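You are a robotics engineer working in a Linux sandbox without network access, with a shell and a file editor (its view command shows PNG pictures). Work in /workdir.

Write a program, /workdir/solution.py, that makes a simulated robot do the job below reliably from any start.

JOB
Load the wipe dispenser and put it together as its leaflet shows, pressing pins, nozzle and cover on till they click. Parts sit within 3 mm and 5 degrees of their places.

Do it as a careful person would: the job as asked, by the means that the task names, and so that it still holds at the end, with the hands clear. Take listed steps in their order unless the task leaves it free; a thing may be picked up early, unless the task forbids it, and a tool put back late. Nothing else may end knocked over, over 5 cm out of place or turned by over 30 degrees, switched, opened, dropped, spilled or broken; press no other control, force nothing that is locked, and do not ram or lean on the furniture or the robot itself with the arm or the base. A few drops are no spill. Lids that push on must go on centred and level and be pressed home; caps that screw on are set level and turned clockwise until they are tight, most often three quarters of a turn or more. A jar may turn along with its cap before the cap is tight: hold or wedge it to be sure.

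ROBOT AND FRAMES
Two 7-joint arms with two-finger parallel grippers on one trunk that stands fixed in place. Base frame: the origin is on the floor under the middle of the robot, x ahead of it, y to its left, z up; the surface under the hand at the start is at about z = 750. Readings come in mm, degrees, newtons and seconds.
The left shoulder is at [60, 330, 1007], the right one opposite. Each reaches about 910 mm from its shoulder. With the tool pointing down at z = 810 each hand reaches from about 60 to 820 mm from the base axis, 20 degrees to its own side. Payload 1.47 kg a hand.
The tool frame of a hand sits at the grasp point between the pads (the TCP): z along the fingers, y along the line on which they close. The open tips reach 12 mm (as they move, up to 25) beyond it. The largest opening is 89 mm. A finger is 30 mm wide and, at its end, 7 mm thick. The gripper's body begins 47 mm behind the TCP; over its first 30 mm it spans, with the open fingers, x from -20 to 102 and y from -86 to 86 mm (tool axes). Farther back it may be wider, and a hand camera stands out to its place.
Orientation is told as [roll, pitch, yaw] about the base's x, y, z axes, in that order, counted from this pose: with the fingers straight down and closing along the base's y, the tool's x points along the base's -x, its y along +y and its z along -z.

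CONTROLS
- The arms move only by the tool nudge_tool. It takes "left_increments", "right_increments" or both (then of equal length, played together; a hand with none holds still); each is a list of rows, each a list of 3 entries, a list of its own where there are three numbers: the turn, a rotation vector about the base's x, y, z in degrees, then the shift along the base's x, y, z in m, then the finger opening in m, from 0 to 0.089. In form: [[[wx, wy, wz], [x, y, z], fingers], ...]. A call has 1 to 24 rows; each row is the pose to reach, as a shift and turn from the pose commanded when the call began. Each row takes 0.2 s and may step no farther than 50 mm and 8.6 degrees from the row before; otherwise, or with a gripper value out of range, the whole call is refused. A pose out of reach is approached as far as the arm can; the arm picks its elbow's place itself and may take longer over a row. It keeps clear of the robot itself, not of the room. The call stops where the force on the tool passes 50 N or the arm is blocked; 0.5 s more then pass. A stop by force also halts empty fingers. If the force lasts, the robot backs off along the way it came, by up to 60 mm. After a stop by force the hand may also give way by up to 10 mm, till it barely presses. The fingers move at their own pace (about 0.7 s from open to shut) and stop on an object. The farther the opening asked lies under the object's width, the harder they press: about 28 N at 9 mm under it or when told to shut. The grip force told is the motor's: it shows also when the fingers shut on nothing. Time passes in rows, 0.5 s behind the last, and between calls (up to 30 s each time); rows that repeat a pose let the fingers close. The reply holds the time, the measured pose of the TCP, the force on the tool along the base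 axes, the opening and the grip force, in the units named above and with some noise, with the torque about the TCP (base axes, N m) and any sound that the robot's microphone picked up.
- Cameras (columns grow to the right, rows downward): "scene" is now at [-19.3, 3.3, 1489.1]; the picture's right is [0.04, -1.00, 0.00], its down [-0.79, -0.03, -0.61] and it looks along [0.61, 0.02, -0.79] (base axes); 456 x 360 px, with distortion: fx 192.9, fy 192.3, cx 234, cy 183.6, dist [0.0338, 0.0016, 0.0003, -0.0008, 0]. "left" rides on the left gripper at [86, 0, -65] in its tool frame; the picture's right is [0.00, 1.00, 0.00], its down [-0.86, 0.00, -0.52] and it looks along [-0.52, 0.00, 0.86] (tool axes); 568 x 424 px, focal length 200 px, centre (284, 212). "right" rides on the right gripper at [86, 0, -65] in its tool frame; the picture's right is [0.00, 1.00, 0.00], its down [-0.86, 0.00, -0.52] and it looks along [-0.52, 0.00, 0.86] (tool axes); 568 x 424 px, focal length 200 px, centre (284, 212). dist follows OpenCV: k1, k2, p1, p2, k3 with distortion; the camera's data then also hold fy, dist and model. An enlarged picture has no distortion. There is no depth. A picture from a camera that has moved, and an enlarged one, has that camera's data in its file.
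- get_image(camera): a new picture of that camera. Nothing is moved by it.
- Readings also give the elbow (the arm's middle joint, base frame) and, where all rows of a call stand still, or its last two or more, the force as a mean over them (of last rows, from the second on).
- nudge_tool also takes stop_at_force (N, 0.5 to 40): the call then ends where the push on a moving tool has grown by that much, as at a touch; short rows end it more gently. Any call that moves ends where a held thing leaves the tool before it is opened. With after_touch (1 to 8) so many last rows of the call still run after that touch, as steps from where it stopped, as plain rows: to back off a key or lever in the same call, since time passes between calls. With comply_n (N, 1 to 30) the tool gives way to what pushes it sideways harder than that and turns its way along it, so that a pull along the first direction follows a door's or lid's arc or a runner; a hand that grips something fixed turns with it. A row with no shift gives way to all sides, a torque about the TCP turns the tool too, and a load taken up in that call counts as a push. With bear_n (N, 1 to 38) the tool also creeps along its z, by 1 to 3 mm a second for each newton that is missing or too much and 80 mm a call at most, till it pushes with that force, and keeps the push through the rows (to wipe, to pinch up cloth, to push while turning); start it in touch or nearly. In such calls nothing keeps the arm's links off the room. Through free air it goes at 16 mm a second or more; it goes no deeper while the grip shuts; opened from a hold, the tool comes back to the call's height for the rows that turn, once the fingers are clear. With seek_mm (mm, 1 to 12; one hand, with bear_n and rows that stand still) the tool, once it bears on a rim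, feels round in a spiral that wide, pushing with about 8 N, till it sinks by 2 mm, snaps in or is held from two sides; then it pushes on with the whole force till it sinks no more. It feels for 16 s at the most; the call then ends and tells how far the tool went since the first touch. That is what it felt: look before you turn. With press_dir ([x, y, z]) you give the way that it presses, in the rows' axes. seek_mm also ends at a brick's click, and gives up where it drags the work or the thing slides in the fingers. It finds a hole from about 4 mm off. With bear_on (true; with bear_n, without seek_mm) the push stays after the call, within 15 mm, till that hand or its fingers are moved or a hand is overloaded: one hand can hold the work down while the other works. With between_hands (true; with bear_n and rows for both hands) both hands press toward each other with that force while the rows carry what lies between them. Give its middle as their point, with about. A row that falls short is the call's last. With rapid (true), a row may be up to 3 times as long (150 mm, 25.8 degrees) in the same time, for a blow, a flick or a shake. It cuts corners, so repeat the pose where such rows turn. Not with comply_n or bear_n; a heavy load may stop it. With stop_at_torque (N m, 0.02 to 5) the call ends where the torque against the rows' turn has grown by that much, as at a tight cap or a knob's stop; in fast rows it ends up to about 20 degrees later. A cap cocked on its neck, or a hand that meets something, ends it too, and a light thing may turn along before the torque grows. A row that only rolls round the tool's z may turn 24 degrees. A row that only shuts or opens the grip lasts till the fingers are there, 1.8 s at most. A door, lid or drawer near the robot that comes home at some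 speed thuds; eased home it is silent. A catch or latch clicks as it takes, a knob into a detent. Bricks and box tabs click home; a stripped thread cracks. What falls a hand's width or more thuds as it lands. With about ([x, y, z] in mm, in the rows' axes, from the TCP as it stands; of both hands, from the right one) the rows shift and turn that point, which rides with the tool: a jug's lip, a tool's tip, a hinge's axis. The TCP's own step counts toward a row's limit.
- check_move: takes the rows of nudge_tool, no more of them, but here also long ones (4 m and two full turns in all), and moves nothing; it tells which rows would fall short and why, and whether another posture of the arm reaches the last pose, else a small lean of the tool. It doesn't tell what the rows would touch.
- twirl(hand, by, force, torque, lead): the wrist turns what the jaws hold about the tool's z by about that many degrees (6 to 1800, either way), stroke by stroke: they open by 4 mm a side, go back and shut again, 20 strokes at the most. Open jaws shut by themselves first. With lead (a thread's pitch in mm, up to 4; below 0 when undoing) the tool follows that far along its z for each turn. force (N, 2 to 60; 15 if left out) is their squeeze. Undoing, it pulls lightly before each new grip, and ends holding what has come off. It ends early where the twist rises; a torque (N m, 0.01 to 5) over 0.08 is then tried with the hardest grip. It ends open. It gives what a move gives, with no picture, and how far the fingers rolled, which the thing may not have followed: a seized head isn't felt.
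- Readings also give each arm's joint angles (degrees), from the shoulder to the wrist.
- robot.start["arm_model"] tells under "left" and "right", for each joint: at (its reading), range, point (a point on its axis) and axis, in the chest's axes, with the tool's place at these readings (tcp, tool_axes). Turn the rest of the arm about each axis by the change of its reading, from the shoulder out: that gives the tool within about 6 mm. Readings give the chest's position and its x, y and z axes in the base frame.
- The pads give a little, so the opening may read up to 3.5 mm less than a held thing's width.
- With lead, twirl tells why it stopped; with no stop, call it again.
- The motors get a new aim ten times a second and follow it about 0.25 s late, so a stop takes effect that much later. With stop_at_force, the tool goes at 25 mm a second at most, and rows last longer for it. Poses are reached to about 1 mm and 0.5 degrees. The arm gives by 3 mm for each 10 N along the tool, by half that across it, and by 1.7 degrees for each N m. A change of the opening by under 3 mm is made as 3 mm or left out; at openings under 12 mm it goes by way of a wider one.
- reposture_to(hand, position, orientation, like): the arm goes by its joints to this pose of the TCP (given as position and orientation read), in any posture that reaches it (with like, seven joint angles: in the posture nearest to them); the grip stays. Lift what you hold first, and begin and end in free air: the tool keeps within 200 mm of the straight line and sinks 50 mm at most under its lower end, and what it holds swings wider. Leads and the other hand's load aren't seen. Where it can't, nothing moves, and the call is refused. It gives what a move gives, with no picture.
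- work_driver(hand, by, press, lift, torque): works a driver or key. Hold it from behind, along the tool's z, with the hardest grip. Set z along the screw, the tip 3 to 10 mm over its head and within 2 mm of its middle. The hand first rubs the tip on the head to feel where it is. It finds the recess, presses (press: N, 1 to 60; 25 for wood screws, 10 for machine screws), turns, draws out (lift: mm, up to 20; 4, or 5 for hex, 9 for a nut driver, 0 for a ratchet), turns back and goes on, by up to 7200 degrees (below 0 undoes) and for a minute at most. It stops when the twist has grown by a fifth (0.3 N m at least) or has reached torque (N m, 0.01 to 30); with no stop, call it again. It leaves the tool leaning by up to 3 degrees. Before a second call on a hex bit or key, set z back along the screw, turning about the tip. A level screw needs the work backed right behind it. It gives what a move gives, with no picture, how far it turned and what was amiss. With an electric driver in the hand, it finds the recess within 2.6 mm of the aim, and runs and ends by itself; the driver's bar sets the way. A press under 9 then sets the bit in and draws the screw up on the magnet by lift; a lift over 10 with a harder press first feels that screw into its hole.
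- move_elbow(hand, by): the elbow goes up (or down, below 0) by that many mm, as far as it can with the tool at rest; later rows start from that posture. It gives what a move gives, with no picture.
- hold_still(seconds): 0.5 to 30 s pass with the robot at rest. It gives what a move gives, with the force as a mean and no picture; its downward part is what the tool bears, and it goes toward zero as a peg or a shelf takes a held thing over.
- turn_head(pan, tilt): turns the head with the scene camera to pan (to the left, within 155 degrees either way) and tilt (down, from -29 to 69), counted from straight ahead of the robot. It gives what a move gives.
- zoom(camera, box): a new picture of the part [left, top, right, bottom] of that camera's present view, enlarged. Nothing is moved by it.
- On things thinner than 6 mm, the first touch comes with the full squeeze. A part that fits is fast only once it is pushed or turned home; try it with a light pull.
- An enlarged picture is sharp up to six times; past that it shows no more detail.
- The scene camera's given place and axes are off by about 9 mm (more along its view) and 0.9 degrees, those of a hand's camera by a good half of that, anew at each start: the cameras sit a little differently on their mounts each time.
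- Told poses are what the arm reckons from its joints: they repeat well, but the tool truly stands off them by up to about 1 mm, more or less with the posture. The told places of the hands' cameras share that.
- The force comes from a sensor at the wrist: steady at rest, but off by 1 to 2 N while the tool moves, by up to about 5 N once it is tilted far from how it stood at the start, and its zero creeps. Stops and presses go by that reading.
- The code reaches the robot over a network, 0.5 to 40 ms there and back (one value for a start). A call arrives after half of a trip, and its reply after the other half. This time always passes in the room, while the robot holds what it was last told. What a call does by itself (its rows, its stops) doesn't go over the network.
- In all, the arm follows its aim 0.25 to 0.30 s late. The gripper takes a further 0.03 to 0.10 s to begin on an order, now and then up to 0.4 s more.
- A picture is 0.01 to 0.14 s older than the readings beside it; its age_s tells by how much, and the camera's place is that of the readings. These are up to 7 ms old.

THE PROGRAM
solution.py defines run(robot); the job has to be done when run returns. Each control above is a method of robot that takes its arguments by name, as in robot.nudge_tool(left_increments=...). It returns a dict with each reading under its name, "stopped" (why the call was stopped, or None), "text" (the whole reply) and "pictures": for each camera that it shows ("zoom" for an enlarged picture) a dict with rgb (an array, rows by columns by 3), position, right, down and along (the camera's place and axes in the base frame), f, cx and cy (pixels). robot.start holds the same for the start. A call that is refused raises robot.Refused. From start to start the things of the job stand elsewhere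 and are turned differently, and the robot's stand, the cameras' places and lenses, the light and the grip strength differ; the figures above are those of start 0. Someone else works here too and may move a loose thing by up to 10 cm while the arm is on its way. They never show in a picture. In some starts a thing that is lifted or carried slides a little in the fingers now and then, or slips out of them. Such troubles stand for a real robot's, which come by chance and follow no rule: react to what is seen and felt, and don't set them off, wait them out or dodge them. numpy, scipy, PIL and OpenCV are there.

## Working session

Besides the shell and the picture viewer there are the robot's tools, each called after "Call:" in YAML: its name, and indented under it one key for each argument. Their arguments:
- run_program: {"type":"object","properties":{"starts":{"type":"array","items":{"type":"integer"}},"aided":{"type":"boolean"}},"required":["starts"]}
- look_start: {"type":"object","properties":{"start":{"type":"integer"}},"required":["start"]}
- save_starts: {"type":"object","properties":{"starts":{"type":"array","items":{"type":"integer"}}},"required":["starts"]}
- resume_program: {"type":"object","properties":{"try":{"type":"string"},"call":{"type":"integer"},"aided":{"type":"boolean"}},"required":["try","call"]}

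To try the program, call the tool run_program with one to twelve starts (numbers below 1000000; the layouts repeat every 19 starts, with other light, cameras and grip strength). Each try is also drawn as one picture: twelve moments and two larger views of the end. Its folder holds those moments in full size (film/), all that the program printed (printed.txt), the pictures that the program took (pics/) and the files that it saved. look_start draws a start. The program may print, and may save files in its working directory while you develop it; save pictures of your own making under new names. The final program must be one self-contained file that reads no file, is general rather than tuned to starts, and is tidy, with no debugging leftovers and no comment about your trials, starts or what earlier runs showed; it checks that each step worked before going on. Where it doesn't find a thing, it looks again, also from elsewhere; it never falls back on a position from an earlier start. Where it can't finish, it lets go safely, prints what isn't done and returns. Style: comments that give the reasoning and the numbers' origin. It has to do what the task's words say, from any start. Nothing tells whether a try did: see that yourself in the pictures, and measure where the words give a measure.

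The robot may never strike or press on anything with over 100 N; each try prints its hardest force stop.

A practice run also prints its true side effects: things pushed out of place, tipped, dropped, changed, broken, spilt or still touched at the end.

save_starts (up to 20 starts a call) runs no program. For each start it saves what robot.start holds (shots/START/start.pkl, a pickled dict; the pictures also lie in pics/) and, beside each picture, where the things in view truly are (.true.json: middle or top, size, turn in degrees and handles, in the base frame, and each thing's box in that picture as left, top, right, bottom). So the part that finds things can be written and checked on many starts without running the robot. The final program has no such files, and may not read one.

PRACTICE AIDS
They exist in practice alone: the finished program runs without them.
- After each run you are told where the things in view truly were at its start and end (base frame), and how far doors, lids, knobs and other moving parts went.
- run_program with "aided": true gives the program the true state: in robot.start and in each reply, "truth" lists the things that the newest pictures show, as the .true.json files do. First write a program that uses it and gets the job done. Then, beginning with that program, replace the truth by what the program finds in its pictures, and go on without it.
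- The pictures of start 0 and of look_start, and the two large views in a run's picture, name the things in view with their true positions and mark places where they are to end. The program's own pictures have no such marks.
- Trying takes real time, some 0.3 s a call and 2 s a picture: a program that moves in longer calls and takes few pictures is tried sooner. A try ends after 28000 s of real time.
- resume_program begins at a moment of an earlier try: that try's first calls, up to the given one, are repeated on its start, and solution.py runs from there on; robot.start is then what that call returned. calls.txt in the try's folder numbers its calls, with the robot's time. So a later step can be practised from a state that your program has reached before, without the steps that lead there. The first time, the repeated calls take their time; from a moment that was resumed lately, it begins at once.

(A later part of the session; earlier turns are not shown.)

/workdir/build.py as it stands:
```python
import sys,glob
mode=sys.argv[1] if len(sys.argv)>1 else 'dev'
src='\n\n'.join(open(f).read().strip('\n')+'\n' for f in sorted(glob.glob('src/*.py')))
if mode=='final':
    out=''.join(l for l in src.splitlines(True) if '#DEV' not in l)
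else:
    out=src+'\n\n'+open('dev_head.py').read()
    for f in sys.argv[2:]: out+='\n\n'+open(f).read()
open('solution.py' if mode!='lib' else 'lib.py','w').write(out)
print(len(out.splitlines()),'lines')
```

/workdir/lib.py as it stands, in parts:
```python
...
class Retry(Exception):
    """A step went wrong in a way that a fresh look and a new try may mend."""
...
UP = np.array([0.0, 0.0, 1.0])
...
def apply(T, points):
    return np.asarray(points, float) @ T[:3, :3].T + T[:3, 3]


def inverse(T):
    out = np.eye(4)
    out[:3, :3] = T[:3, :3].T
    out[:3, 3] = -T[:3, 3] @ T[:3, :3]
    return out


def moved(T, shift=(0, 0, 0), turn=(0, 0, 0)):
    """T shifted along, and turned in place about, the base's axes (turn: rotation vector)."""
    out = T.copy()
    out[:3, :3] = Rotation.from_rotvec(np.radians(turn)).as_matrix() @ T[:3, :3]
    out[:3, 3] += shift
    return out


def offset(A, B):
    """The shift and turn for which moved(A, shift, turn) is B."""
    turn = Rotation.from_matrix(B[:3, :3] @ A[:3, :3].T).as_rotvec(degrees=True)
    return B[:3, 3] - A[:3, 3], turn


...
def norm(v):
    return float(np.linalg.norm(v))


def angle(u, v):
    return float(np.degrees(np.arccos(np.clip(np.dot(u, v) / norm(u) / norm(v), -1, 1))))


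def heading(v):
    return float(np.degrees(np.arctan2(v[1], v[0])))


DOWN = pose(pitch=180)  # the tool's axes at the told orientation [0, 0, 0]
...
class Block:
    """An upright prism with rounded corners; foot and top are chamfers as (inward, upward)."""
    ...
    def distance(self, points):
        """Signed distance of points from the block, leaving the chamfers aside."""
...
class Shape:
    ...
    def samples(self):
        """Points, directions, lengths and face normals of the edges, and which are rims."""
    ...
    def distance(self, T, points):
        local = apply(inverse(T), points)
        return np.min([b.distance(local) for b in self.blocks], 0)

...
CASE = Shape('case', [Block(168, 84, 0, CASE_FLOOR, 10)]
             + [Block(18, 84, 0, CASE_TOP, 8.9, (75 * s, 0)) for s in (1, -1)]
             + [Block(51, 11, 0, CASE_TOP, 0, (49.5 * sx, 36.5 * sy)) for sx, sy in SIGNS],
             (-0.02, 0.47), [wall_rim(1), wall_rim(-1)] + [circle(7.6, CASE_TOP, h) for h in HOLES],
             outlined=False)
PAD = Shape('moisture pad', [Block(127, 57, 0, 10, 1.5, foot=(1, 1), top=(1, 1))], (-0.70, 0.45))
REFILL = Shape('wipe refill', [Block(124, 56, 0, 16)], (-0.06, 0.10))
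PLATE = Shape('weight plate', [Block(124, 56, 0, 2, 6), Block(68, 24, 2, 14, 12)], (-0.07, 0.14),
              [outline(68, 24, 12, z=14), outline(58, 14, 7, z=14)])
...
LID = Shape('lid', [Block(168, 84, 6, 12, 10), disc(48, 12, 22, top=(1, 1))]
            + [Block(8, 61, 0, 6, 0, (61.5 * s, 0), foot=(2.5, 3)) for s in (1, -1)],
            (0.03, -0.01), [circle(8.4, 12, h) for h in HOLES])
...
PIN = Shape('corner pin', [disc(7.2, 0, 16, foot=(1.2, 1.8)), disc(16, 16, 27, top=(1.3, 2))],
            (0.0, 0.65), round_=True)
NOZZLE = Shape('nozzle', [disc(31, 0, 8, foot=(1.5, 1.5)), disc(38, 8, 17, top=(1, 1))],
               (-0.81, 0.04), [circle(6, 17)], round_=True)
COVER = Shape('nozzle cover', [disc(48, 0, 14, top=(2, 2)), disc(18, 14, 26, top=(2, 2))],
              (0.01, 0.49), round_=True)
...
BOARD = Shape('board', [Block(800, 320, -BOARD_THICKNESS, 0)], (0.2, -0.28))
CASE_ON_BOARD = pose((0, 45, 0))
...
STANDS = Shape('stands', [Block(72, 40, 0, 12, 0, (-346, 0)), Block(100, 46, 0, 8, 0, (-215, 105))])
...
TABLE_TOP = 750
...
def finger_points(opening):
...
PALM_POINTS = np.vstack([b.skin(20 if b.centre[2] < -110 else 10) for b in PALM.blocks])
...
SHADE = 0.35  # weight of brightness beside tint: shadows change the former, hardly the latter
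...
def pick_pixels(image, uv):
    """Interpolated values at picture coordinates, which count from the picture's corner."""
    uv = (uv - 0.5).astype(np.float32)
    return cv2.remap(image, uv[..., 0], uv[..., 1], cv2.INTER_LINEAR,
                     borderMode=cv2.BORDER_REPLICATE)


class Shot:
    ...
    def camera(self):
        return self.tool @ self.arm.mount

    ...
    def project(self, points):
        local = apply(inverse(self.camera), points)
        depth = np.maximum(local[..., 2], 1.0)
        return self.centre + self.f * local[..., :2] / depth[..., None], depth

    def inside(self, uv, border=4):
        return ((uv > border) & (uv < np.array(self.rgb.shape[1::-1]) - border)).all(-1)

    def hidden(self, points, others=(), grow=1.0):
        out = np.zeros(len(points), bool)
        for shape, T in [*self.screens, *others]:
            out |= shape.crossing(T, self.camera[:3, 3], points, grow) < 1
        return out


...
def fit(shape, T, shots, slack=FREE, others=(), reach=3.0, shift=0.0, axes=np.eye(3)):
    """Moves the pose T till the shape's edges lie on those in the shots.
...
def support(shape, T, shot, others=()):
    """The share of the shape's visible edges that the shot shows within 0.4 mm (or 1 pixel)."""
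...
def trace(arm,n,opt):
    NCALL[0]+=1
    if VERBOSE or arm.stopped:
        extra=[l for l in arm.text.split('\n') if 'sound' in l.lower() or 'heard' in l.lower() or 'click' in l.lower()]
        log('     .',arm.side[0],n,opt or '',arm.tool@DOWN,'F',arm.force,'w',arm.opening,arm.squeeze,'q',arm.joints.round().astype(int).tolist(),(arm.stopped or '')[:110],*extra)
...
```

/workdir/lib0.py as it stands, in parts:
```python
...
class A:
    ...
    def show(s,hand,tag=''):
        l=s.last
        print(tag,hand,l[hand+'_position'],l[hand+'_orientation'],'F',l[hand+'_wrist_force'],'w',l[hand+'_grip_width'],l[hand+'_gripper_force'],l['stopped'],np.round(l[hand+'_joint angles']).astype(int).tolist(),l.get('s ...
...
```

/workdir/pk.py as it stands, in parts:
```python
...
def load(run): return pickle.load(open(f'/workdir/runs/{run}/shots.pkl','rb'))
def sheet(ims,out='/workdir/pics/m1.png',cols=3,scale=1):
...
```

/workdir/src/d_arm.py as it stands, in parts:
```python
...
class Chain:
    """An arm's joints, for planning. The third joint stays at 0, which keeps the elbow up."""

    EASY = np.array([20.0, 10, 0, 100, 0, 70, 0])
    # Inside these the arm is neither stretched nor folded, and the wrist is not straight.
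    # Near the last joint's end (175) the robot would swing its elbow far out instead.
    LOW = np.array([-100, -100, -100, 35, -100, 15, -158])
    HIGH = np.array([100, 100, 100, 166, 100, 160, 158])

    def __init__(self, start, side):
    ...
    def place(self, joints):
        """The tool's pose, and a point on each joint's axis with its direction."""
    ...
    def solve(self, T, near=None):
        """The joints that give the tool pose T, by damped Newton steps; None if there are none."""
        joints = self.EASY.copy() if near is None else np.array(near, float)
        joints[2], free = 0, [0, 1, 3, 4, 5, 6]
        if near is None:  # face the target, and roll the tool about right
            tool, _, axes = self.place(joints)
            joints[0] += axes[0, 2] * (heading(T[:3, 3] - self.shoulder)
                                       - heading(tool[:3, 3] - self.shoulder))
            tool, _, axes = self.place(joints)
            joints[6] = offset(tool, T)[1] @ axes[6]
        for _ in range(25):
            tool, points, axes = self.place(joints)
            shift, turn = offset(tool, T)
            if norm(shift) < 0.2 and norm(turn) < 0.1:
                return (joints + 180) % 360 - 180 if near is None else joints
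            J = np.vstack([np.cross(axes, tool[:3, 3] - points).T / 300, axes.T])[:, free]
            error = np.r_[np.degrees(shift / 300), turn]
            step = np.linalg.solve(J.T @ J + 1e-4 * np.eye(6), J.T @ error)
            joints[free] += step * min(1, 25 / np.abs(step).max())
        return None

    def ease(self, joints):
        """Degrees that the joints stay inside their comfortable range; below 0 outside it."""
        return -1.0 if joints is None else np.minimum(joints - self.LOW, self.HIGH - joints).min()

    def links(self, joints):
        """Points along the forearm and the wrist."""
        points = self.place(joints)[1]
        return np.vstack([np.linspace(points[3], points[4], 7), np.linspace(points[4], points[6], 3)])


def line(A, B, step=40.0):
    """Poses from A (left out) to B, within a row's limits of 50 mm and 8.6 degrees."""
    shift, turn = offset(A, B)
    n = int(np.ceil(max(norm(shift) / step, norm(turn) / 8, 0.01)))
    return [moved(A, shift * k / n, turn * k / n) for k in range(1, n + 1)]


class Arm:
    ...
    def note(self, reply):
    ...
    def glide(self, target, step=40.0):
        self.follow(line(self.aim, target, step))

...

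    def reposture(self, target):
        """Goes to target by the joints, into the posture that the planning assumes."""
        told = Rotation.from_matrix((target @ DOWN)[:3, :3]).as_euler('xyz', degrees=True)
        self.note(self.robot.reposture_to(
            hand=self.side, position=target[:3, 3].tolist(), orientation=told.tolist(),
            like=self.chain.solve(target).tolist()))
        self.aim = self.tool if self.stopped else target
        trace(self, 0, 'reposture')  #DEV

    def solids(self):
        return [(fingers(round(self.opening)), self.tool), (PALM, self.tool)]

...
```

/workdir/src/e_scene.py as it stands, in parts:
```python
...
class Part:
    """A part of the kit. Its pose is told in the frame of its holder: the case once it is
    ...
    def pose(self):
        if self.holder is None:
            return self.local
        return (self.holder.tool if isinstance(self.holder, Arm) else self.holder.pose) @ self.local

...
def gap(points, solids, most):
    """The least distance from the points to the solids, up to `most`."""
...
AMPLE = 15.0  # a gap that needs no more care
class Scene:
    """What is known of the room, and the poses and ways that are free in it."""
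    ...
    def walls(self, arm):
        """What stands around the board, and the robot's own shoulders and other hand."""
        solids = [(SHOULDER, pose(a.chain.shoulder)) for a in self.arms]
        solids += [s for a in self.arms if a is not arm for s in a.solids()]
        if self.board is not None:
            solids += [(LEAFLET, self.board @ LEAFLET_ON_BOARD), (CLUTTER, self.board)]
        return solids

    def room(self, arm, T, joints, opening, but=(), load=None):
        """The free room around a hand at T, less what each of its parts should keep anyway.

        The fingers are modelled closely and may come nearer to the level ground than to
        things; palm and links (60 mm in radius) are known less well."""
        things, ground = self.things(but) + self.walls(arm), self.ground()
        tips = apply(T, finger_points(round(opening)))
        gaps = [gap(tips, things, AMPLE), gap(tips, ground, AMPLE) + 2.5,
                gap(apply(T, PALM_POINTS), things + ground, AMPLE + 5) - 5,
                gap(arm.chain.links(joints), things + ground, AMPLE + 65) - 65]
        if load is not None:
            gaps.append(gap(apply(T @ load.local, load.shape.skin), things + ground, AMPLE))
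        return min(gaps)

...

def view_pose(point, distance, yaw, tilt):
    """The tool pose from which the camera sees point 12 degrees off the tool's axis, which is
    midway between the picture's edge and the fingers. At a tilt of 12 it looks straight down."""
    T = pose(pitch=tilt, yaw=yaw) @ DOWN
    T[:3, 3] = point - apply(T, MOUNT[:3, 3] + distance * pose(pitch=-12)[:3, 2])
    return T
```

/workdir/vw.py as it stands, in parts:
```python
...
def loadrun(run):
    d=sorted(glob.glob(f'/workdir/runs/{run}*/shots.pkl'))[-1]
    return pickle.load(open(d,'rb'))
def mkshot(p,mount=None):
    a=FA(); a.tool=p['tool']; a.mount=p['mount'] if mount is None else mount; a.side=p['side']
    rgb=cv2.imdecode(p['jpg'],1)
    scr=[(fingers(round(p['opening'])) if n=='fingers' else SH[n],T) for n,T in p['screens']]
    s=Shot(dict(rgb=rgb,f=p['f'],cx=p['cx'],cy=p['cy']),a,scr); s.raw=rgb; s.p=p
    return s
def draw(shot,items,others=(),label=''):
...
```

```bash
cd /workdir; python3 - <<'E'
import re
p='src/d_arm.py'; s=open(p).read()
s=s.replace('''        joints[2], free = 0, [0, 1, 3, 4, 5, 6]
''','''        free = [0, 1, 3, 4, 5, 6]
''')
s=s.replace('''    """An arm's joints, for planning. The third joint stays at 0, which keeps the elbow up."""''','''    """An arm's joints, for planning. Plans keep the third joint at 0, and so the elbow up."""''')
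old=s[s.index('    def reposture(self'):s.index('    def solids(self')]
new='''    def swing(self, target, joints):
        """Goes to target by the joints. Unlike long runs of rows, over which the elbow wanders
        outward, this ends in the very posture that the planning assumes."""
        told = Rotation.from_matrix((target @ DOWN)[:3, :3]).as_euler('xyz', degrees=True)
        try:
            self.note(self.robot.reposture_to(hand=self.side, position=target[:3, 3].tolist(),
                                              orientation=told.tolist(), like=joints.tolist()))
        except self.robot.Refused as refusal:
            raise Retry(f'the {self.side} arm finds no way: {refusal}') from refusal
        self.aim = self.tool if self.stopped else target
        trace(self, 0, 'reposture')  #DEV
        if self.stopped:
            raise Retry(f'the {self.side} arm was stopped: {self.stopped}')

'''
s=s.replace(old,new)
open(p,'w').write(s)

p='src/e_scene.py'; s=open(p).read()
old=s[s.index('    def room(self'):s.index('def view_pose')]
new='''    def room(self, arm, T, joints, opening, but=(), load=None, skim=False):
        """The free room around a hand at T, less what each of its parts should keep anyway.

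        The fingers are modelled closely, and with `skim` they may come as near to the level
        ground as they like; palm and links (60 mm in radius) are known less well."""
        things, ground = self.things(but) + self.walls(arm), self.ground()
        tips = apply(T, finger_points(round(opening)))
        gaps = [gap(tips, things, AMPLE), gap(tips, ground, AMPLE) * (100 if skim else 1),
                gap(apply(T, PALM_POINTS), things + ground, AMPLE + 4) - 4,
                gap(arm.chain.links(joints), things + ground, AMPLE + 62) - 62]
        if load is not None:
            gaps.append(gap(apply(T @ load.local, load.shape.skin), things + ground, AMPLE))
        return min(gaps)

    def room_at(self, arm, T):
        """The room for the arm as it is, with its load, at T; below 0 if T is hard to reach."""
        joints = arm.chain.solve(T)
        if arm.chain.ease(joints) < 0:
            return -1.0
        return self.room(arm, T, joints, arm.order, load=arm.held)

    def travel(self, arm, target):
        """Moves the arm to target: straight if that is short and free; else up and in as far
        as needed, across by the joints, and down. Low ways come first, as a part may slip."""
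        chain, goal = arm.chain, arm.chain.solve(target)
        if goal is None:
            raise Retry(f'the {arm.side} arm cannot reach that far')

        def room(T, joints):
            return self.room(arm, T, joints, arm.order, load=arm.held)

        def leg(A, B, joints):
            """The room on a straight line, which need not be ampler than at its ends."""
            spare = AMPLE - min(room(A, joints), room(B, joints))
            return min(room(T, joints) for T in line(A, B, 20)) + spare

        if np.abs(goal - arm.joints).max() < 30 and leg(arm.aim, target, goal) > AMPLE - 1:
            return arm.glide(target)
        best, most = None, 3.0
        for height, pull in ((110, 0), (150, 0), (190, 0), (170, 60), (220, 60), (220, 140),
                             (290, 140), (290, 220)):
            vias = []
            for T in (arm.aim, target):
                inward = (chain.shoulder - T[:3, 3]) * (1, 1, 0)
                inward *= np.clip(norm(inward) - 330, 0, pull) / norm(inward)
                vias.append(moved(T, inward + max(TABLE_TOP + height - T[2, 3], 0) * UP))
            first, last = chain.solve(vias[0], arm.joints), chain.solve(vias[1], goal)
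            if first is None or last is None:
                continue
            steps = np.linspace(first, last, int(np.abs(last - first).max() / 5) + 6)
            least = min(leg(arm.aim, vias[0], first), leg(vias[1], target, last),
                        *(room(chain.place(q)[0], q) for q in steps))
            if least > most:
                best, most = (vias, last), least
            if least > AMPLE - 1:
                break
        if best is None:
            raise Retry(f'no free way for the {arm.side} arm')
        (up, over), last = best
        if norm(offset(arm.aim, up)[0]) > 1:
            arm.glide(up)
        arm.swing(over, last)
        arm.glide(target)

    def settle(self, shape, T, way):
        """T slid along the unit vector `way` till the shape rests on what lies under it."""
        under = self.ground() + ([(STANDS, self.board)] if shape is PAD else [])
        T = moved(T, -30 * way)
        for _ in range(12):
            T = moved(T, way * gap(apply(T, shape.samples[0]), under, 30))
        return T


'''
s=s.replace(old,new)
open(p,'w').write(s)
E
cat > src/f_find.py <<'E'
# ---------------------------------------------------------------- finding parts

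CELL = 2.0  # mm, of the map onto which pictures are laid
MAP = np.stack(np.meshgrid(np.arange(-500, 500, CELL), np.arange(-300, 300, CELL), [0.0]), -1)[:, :, 0]
# The face by which a part is spotted from above: length, width, corner radius, height, and the
# range of its log brightness over the wood's. The plate mirrors, so its dark collar serves.
FACES = {CASE: (168, 84, 10, 55, (-1.2, 1)), LID: (168, 84, 10, 12, (0, 2)),
         PLATE: (68, 24, 12, 12, (-3, -0.35)), REFILL: (124, 56, 1, 16, (0.1, 2)),
         PAD: (127, 57, 1, 16, (-1, 1)), COVER: (48, 48, 24, 12, (-0.55, 1)),
         NOZZLE: (38, 38, 19, 12, (-1.5, 1)), PIN: (18, 18, 9, 8, (-3, -0.3))}


@lru_cache(maxsize=None)
def stencil(shape, yaw):
    """A filter that gives the mean over the shape's face less half that over a band round it."""
    length, width, radius = FACES[shape][:3]
    side = np.arange(-int(np.hypot(length, width) / 4) - 4, int(np.hypot(length, width) / 4) + 5) * CELL
    points = np.stack(np.meshgrid(side, side, [0.0]), -1)[:, :, 0]
    d = Block(length, width, -99, 99, radius).distance(apply(pose(yaw=-yaw), points))
    face, band = d < 0, (d > 2) & (d < 8)
    return (face / face.sum() - 0.5 * band / band.sum()).astype(np.float32)


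def spots(shot, shape, board, known, margin):
    """Places and headings, best first, where the shape's colour fills a face of its size.

    Searched are the board and `margin` mm around it, except where known things show."""
    length, width, _, height, (dark, bright) = FACES[shape]
    points = apply(board, MAP + height * UP)
    uv = shot.project(points)[0]
    seen = shot.inside(uv) & (np.abs(MAP[..., :2]) < BOARD.size[:2] / 2 + margin).all(-1)
    if not seen.any():
        return
    colour = pick_pixels(shot.colours, uv)
    light = (colour[..., 2] - np.median(colour[seen][:, 2])) / SHADE
    off = np.linalg.norm(colour[..., :2] - shape.tint, axis=-1)
    mask = seen & (off < 0.15 + 0.3 * norm(shape.tint) + 0.1 * (shape is PLATE)) & (light > dark) & (light < bright)
    mask[mask] = ~shot.hidden(points[mask], known, grow=2.0)
    yaws = range(0, 180, 6) if length > width else [0]
    scores = np.array([cv2.filter2D(mask.astype(np.float32), -1, stencil(shape, yaw),
                                    borderType=cv2.BORDER_CONSTANT) for yaw in yaws])
    best = scores.max(0)
    for _ in range(8):
        cell = np.unravel_index(best.argmax(), best.shape)
        if best[cell] < 0.35:
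            return
        yield points[cell], heading(board[:3, 0]) + yaws[scores[:, cell[0], cell[1]].argmax()], best[cell]
        best[np.linalg.norm(MAP - MAP[cell], axis=-1) < max(0.9 * width, 0.5 * length)] = 0


LEVEL = (30, 30, 0.5, 0.5, 0.5, 30)  # the slack of a thing that lies flat at a known height


def locate(scene, shape, shot, at, yaw, others):
    """The best fitting of the ways in which a part may rest where the shot shows the point `at`.

    Returns its pose and the support."""
    sight = at - shot.camera[:3, 3]
    sight /= norm(sight)
    attitudes = [pose(yaw=yaw)]
    if shape is PIN:
        attitudes = [pose(pitch=90, yaw=a) for a in range(0, 360, 30)] + [pose(pitch=180)]
    results = []
    for A in attitudes:
        T = scene.settle(shape, moved(A, at - apply(A, shape.middle)), sight)
        results.append(fit(shape, T, [shot], LEVEL, others, shift=8))
    # Over the board's edge a part may have tipped onto the table.
    local = apply(inverse(scene.board), at)[:2]
    for axis in np.flatnonzero(np.abs(local) > BOARD.size[:2] / 2 - 0.6 * shape.span):
        hinge = np.cross(UP, scene.board[:3, axis]) * np.sign(local[axis])
        for tip in (8, 22, 36) if shape is not PIN else ():
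            A = moved(attitudes[0], turn=tip * hinge)
            T = scene.settle(shape, moved(A, at - apply(A, shape.middle)), sight)
            T = fit(shape, T, [shot], (30, 30, 3, 15, 15, 30), others, shift=8)[0]
            T, share = fit(shape, scene.settle(shape, T, sight), [shot], (30, 30, 1, 15, 15, 30), others)
            results.append((T, share - 0.05))
    return max(results, key=lambda result: result[1])
E
python3 build.py lib; cat > t_det.py <<'E'
from vw import *
import json,time
NAME={'dispenser lid':LID,'weight plate':PLATE,'wipe refill':REFILL,'moisture pad':PAD,'nozzle cover':COVER,'nozzle':NOZZLE,'corner pin':PIN}
ims=[]
for r in sys.argv[1:]:
    D=loadrun(r)['shots']; st=int(r.split('start')[1])%19
    tr=json.load(open(f'shots/{st}/pics/000_scene.true.json'))['things']
    b=[x for x in tr if 'board' in x['name']][0]['centre']
    for p in D:
        if not any(m[0]=='board' for m in p['marks']): continue
        sc=Scene([]); sc.board=pose((b[0],b[1],762),yaw=-90); sc.parts=[Part(CASE,sc.board@CASE_ON_BOARD)]
        s=mkshot(p); t0=time.time(); out=[]
        for sh in (LID,PLATE,REFILL,PAD,COVER,NOZZLE,PIN):
            for at,yaw,sco in spots(s,sh,sc.board,sc.things(),40):
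                T,q=locate(sc,sh,s,at,yaw,sc.things())
                c=apply(T,sh.middle); cand=[x for x in tr if NAME.get(x['name']) is sh]
                x=min(cand,key=lambda x:norm(np.array(x['centre'])-c)); e=c-x['centre']
                out.append(f"{sh.name.split()[-1]} s{sco:.2f} q{q:.2f} "+(f"e{norm(e[:2]):.0f}/{e[2]:.0f}"+(f" T{angle(T[:3,2],UP):.0f}/{x['tilt']}" if abs(angle(T[:3,2],UP)-x['tilt'])>2 or x['tilt'] not in(0,90) else '') if norm(e)<25 else 'FALSE'))
                if q>0.6: sc.parts.append(Part(sh,T))
        print(st,p['side'][0],'%.1fs'%(time.time()-t0),' | '.join(out))
        ims.append(draw(s,[(x.shape,x.pose) for x in sc.parts]))
sheet(ims[:12],cols=4,scale=0.8)
E
python3 t_det.py 012_start2 013_start8 013_start9
```

```text
953 lines
2 l 3.3s lid s0.60 q0.18 FALSE | lid s0.37 q0.22 FALSE | plate s0.51 q0.32 FALSE | refill s0.98 q1.00 e0/-2 | refill s0.96 q1.00 e1/-2 | refill s0.62 q0.75 FALSE | refill s0.43 q0.03 FALSE | refill s0.41 q0.39 FALSE | refill s0.41 q0.49 FALSE | refill s0.41 q0.46 FALSE | refill s0.40 q0.41 FALSE | pad s0.98 q0.84 e4/-8 T2/0 | pad s0.41 q0.42 FALSE | pad s0.41 q0.41 FALSE | nozzle s0.59 q0.87 e1/-1 T42/42 | pin s0.85 q0.45 FALSE
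2 l 4.4s lid s0.60 q0.19 FALSE | lid s0.38 q0.16 FALSE | plate s0.68 q0.28 FALSE | plate s0.64 q0.30 FALSE | plate s0.61 q0.22 FALSE | plate s0.55 q0.14 FALSE | plate s0.48 q0.20 FALSE | plate s0.35 q0.39 FALSE | refill s0.99 q1.00 e0/-2 | refill s0.96 q1.00 e1/-2 | refill s0.65 q0.72 FALSE | refill s0.42 q0.39 FALSE | refill s0.42 q0.38 FALSE | refill s0.42 q0.44 FALSE | refill s0.40 q0.41 FALSE | refill s0.39 q0.61 FALSE | pad s0.99 q0.70 e5/-9 | pad s0.42 q0.22 FALSE | pad s0.41 q0.32 FALSE | nozzle s0.79 q0.88 e1/-2 T40/42
2 r 4.9s lid s0.89 q0.95 e0/1 | lid s0.52 q0.32 FALSE | lid s0.41 q0.36 FALSE | lid s0.40 q0.14 FALSE | lid s0.37 q0.16 FALSE | plate s0.55 q0.25 FALSE | plate s0.48 q0.28 FALSE | plate s0.39 q0.24 FALSE | refill s0.70 q0.55 FALSE | refill s0.57 q0.28 FALSE | refill s0.39 q0.68 FALSE | cover s0.99 q0.91 e1/-1 | cover s0.57 q0.38 FALSE | pin s0.72 q0.99 e0/-0 | pin s0.70 q1.00 e1/-0 | pin s0.65 q0.92 e16/-0
2 r 4.1s lid s0.89 q0.95 e1/1 | lid s0.51 q0.11 FALSE | lid s0.41 q0.15 FALSE | lid s0.40 q0.18 FALSE | plate s0.59 q0.33 FALSE | plate s0.55 q0.27 FALSE | refill s0.70 q0.51 FALSE | refill s0.50 q0.28 FALSE | refill s0.47 q0.68 FALSE | cover s0.99 q0.91 e1/-1 | pin s0.67 q1.00 e1/-0 | pin s0.64 q0.93 e1/0 | pin s0.62 q1.00 e0/-0
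8 l 4.0s lid s0.57 q0.14 FALSE | lid s0.56 q0.40 FALSE | lid s0.39 q0.19 FALSE | lid s0.35 q0.14 FALSE | plate s0.63 q0.27 FALSE | plate s0.56 q0.31 FALSE | refill s1.00 q1.00 e1/-1 | refill s0.97 q0.99 e2/-2 | refill s0.59 q0.72 FALSE | refill s0.45 q0.15 FALSE | refill s0.42 q0.21 FALSE | refill s0.41 q0.37 FALSE | refill s0.40 q0.37 FALSE | pad s0.95 q0.85 e5/-6 T2/0 | pad s0.40 q0.42 FALSE | pad s0.39 q0.49 FALSE | cover s0.40 q0.46 FALSE | pin s0.90 q0.37 FALSE | pin s0.67 q0.99 e2/-0 | pin s0.42 q0.40 FALSE
8 l 3.8s lid s0.61 q0.37 FALSE | lid s0.57 q0.14 FALSE | lid s0.55 q0.21 FALSE | plate s0.65 q0.16 FALSE | plate s0.57 q0.20 FALSE | plate s0.57 q0.10 FALSE | plate s0.56 q0.20 FALSE | plate s0.55 q0.13 FALSE | plate s0.39 q0.18 FALSE | refill s1.00 q1.00 e1/-1 | refill s0.95 q0.98 e2/-1 | refill s0.60 q0.69 FALSE | refill s0.44 q0.17 FALSE | refill s0.42 q0.36 FALSE | refill s0.41 q0.42 FALSE | refill s0.40 q0.41 FALSE | pad s0.97 q0.98 e4/-4 T4/0 | pad s0.41 q0.39 FALSE | pad s0.40 q0.39 FALSE | pin s0.69 q0.88 e2/-1
8 r 4.2s lid s0.93 q0.94 e0/1 | lid s0.50 q0.13 FALSE | lid s0.41 q0.28 FALSE | lid s0.37 q0.50 FALSE | plate s0.48 q0.37 FALSE | plate s0.47 q0.24 FALSE | refill s0.59 q0.44 FALSE | refill s0.51 q0.44 FALSE | refill s0.43 q0.58 FALSE | refill s0.40 q0.43 FALSE | refill s0.39 q0.33 FALSE | cover s0.99 q0.84 e1/-1 | cover s0.58 q0.38 FALSE | nozzle s0.96 q0.77 e1/-1 | pin s0.62 q0.97 e1/-1 | pin s0.47 q0.94 e1/-0 | pin s0.35 q0.99 e1/-0
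8 r 3.7s lid s0.94 q0.95 e0/1 | lid s0.49 q0.12 FALSE | lid s0.41 q0.26 FALSE | plate s0.98 q0.65 e1/-3 T19/22 | plate s0.60 q0.42 FALSE | plate s0.57 q0.32 FALSE | plate s0.39 q0.39 e24/6 T29/22 | plate s0.37 q0.37 FALSE | refill s0.58 q0.44 FALSE | refill s0.50 q0.73 FALSE | refill s0.46 q0.68 FALSE | refill s0.39 q0.28 FALSE | refill s0.37 q0.00 FALSE | cover s0.99 q0.82 e1/-1 | nozzle s0.95 q0.75 e0/-1 | pin s0.52 q0.97 e1/-0
9 l 3.8s lid s0.59 q0.15 FALSE | lid s0.36 q0.24 FALSE | plate s0.65 q0.31 FALSE | plate s0.62 q0.96 e0/-1 | plate s0.43 q0.31 FALSE | plate s0.39 q0.34 FALSE | refill s1.00 q1.00 e1/-2 | refill s0.99 q0.83 e1/-3 | refill s0.63 q0.71 FALSE | refill s0.44 q0.14 FALSE | refill s0.42 q0.26 FALSE | refill s0.41 q0.33 FALSE | refill s0.38 q0.49 FALSE | refill s0.38 q0.26 FALSE | pad s0.96 q1.00 e4/-5 T5/0 | pad s0.40 q0.31 FALSE | pad s0.40 q0.34 FALSE | cover s0.48 q0.34 FALSE | pin s0.92 q0.38 FALSE
9 l 4.0s lid s0.60 q0.15 FALSE | lid s0.37 q0.40 FALSE | lid s0.37 q0.19 FALSE | lid s0.37 q0.15 FALSE | plate s0.67 q0.44 FALSE | plate s0.63 q0.37 FALSE | plate s0.58 q0.49 FALSE | plate s0.58 q0.40 FALSE | plate s0.46 q0.48 FALSE | refill s1.00 q1.00 e1/-2 | refill s0.99 q0.78 e2/-2 | refill s0.64 q0.74 FALSE | refill s0.46 q0.58 FALSE | refill s0.43 q0.28 FALSE | refill s0.43 q0.26 FALSE | refill s0.41 q0.37 FALSE | refill s0.40 q0.26 FALSE | pad s0.99 q0.99 e4/-4 T4/0 | pad s0.42 q0.35 FALSE | pad s0.41 q0.30 FALSE
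9 r 6.0s lid s0.94 q0.96 e1/-0 | lid s0.48 q0.13 FALSE | lid s0.41 q0.21 FALSE | plate s0.64 q0.98 e2/-4 | plate s0.62 q0.36 FALSE | plate s0.43 q0.44 FALSE | plate s0.42 q0.45 FALSE | plate s0.41 q0.37 FALSE | refill s0.64 q0.43 FALSE | refill s0.59 q0.44 FALSE | refill s0.59 q0.36 FALSE | refill s0.41 q0.27 FALSE | refill s0.39 q0.34 FALSE | cover s0.95 q0.94 e2/-0 T26/26 | cover s0.56 q0.39 FALSE | nozzle s0.86 q0.89 e2/-1 T30/30 | pin s0.79 q1.00 e1/-0 | pin s0.72 q0.89 e1/-0 | pin s0.71 q1.00 e1/-0 | pin s0.52 q0.84 e8/5 T180/90
9 r 6.0s lid s0.94 q0.97 e1/-0 | lid s0.48 q0.13 FALSE | lid s0.41 q0.21 FALSE | plate s0.68 q0.43 FALSE | plate s0.55 q0.46 FALSE | plate s0.45 q0.42 FALSE | plate s0.41 q0.37 FALSE | plate s0.39 q0.41 FALSE | plate s0.39 q0.42 FALSE | refill s0.59 q0.44 FALSE | refill s0.58 q0.38 FALSE | refill s0.43 q0.06 FALSE | refill s0.39 q0.27 FALSE | cover s0.96 q0.93 e1/-0 T26/26 | nozzle s0.84 q0.91 e2/-0 T30/30 | pin s0.73 q1.00 e1/-0 | pin s0.68 q0.96 e1/-0 | pin s0.68 q1.00 e1/-0 | pin s0.59 q0.78 e8/5 T180/90
```

View /workdir/pics/m1.png

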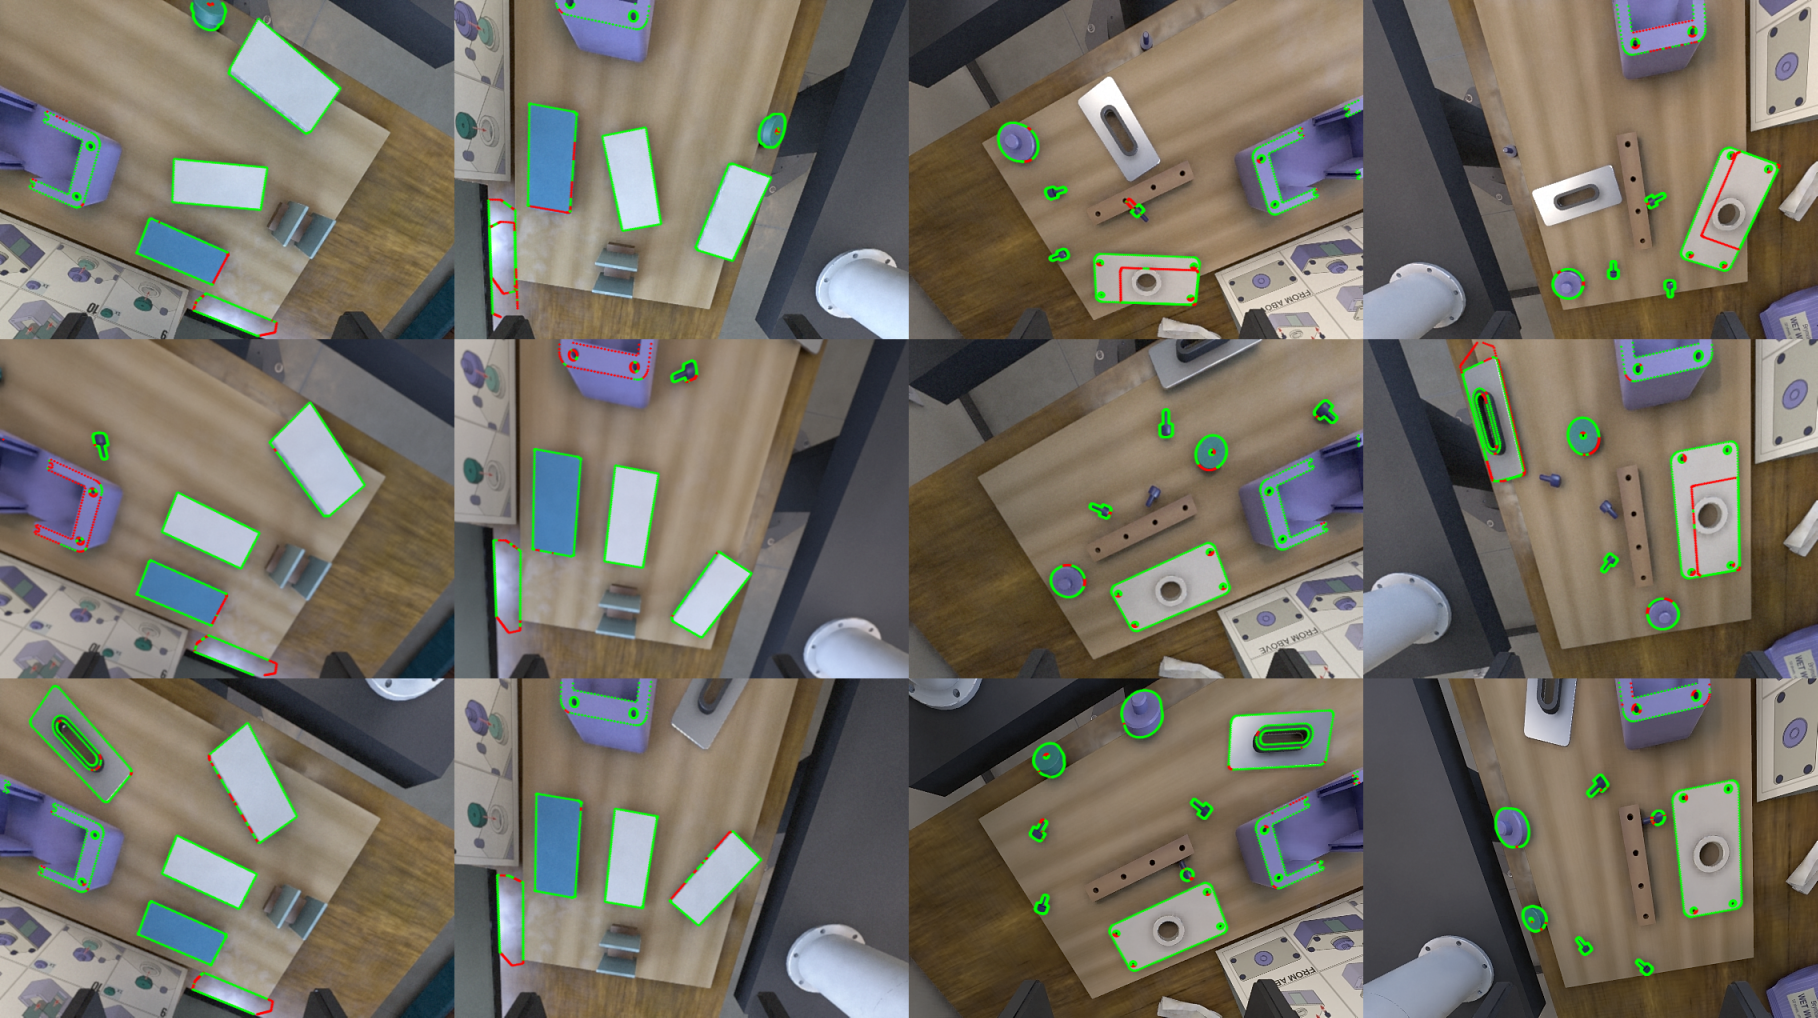

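```bash
cd /workdir; cat > t_col.py <<'E'
from vw import *
import json
runs=['012_start2']+['013_start%d'%k for k in (5,8,9,11,12,14,17,18)]
for r in runs:
    D=loadrun(r)['shots']; st=int(r.split('start')[1])%19
    tr=json.load(open(f'shots/{st}/pics/000_scene.true.json'))['things']
    b=[x for x in tr if 'board' in x['name']][0]['centre']
    B=pose((b[0],b[1],762),yaw=-90)
    for side in('left','right'):
      acc={}
      for p in D:
        if not any(m[0]=='board' for m in p['marks']) or p['side']!=side: continue
        s=mkshot(p)
        g=apply(B,[(x,y,0) for x in range(-390,390,10) for y in range(-150,150,10)]); uv=s.project(g)[0]; ok=s.inside(uv)
        w=np.median(pick_pixels(s.colours,uv[ok][None])[0],0); acc.setdefault('wood',[]).append(np.r_[w[:2],w[2]/SHADE])
        for x in tr:
            c=np.array(x['centre']); n=x['name']
            if n=='corner pin': P=c+np.array([(i,j,0) for i in range(-8,9) for j in range(-8,9)])
            elif n=='weight plate': P=apply(pose(c,yaw=x['yaw']),[(i,j,7) for i in range(-20,21,2) for j in (-9.5,9.5)])
            elif n=='nozzle cover': P=c+np.array([(i,j,0) for i in range(-15,16,3) for j in range(-15,16,3)])
            else: continue
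            uv=s.project(P)[0]
            if not s.inside(uv).all(): continue
            v=pick_pixels(s.colours,uv[None])[0]
            if n=='corner pin': v=v[np.argsort(-v[:,1])[:130]]
            v=np.median(v,0); acc.setdefault(n.split()[-1],[]).append(np.r_[v[:2],(v[2]-w[2])/SHADE])
      print(st,side[0],' '.join(f"{k}{np.round(np.min(v,0),2).tolist()}" +(f"..{np.round(np.max(v,0),2).tolist()}" if k=='pin' else '') for k,v in acc.items()))
E
python3 t_col.py
```

```text
2 l wood[0.07999999821186066, -0.17000000178813934, 4.690000057220459]
2 r wood[0.1899999976158142, -0.25, 4.639999866485596] plate[0.019999999552965164, 0.019999999552965164, -0.4000000059604645] pin[0.019999999552965164, 0.23999999463558197, -0.8399999737739563]..[0.05999999865889549, 0.699999988079071, -0.4000000059604645] cover[0.029999999329447746, 0.4699999988079071, -0.009999999776482582]
5 l wood[0.05000000074505806, -0.10000000149011612, 4.789999961853027] plate[-0.07999999821186066, 0.14000000059604645, -0.6700000166893005]
5 r wood[0.14000000059604645, -0.20000000298023224, 4.650000095367432] pin[-0.07999999821186066, 0.4399999976158142, -0.699999988079071]..[-0.029999999329447746, 0.6299999952316284, -0.2800000011920929] cover[-0.009999999776482582, 0.5099999904632568, 0.09000000357627869]
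8 l wood[0.12999999523162842, -0.1599999964237213, 4.639999866485596] pin[-0.009999999776482582, 0.550000011920929, -0.8299999833106995]..[0.009999999776482582, 0.6100000143051147, -0.7599999904632568]
8 r wood[0.1599999964237213, -0.23000000417232513, 4.53000020980835] pin[-0.05000000074505806, 0.46000000834465027, -0.8899999856948853]..[-0.009999999776482582, 0.6600000262260437, -0.4000000059604645] cover[0.009999999776482582, 0.5, -0.07999999821186066] plate[-0.07000000029802322, 0.18000000715255737, -0.7400000095367432]
9 l wood[0.09000000357627869, -0.15000000596046448, 4.639999866485596] plate[-0.019999999552965164, 0.10000000149011612, -0.8100000023841858]
9 r wood[0.17000000178813934, -0.23999999463558197, 4.460000038146973] plate[-0.029999999329447746, 0.1599999964237213, -0.46000000834465027] pin[-0.029999999329447746, 0.5299999713897705, -0.8399999737739563]..[0.009999999776482582, 0.6700000166893005, -0.6899999976158142] cover[0.019999999552965164, 0.49000000953674316, 0.07000000029802322]
11 l wood[0.07999999821186066, -0.17000000178813934, 4.730000019073486] pin[-0.05999999865889549, 0.5899999737739563, -0.7300000190734863]..[-0.05000000074505806, 0.6100000143051147, -0.6700000166893005]
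11 r wood[0.1599999964237213, -0.23999999463558197, 4.639999866485596] plate[-0.009999999776482582, 0.05999999865889549, -0.03999999910593033] pin[-0.05999999865889549, 0.5799999833106995, -0.8999999761581421]..[-0.029999999329447746, 0.6399999856948853, -0.6800000071525574] cover[0.009999999776482582, 0.49000000953674316, 0.10999999940395355]
12 l wood[0.10000000149011612, -0.11999999731779099, 4.789999961853027]
12 r wood[0.18000000715255737, -0.25, 4.489999771118164] pin[-0.019999999552965164, 0.5299999713897705, -0.7599999904632568]..[0.019999999552965164, 0.6000000238418579, -0.6700000166893005] cover[0.019999999552965164, 0.47999998927116394, 0.09000000357627869]
14 l wood[0.12999999523162842, -0.15000000596046448, 4.639999866485596] plate[0.009999999776482582, 0.07000000029802322, -0.6100000143051147] pin[-0.029999999329447746, 0.6600000262260437, -0.8799999952316284]..[-0.029999999329447746, 0.6600000262260437, -0.8799999952316284]
14 r wood[0.15000000596046448, -0.2199999988079071, 4.400000095367432] pin[-0.05000000074505806, 0.5600000023841858, -0.9599999785423279]..[-0.009999999776482582, 0.7300000190734863, -0.5199999809265137] cover[0.009999999776482582, 0.4699999988079071, 0.1599999964237213]
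17 l wood[0.10000000149011612, -0.14000000059604645, 4.869999885559082] pin[-0.10000000149011612, 0.6000000238418579, -0.7099999785423279]..[-0.03999999910593033, 0.7099999785423279, -0.5199999809265137]
17 r wood[0.20999999344348907, -0.25999999046325684, 4.46999979019165] plate[0.03999999910593033, 0.029999999329447746, -0.05999999865889549] pin[0.0, 0.49000000953674316, -0.75]..[0.03999999910593033, 0.5400000214576721, -0.6399999856948853] cover[0.05000000074505806, 0.4699999988079071, 0.07999999821186066]
18 l wood[0.07000000029802322, -0.11999999731779099, 4.78000020980835]
18 r wood[0.1899999976158142, -0.25, 4.599999904632568] pin[-0.009999999776482582, 0.5, -0.9300000071525574]..[0.019999999552965164, 0.6899999976158142, -0.41999998688697815] cover[0.03999999910593033, 0.4699999988079071, 0.10999999940395355] plate[0.009999999776482582, 0.07999999821186066, -0.2800000011920929]
```

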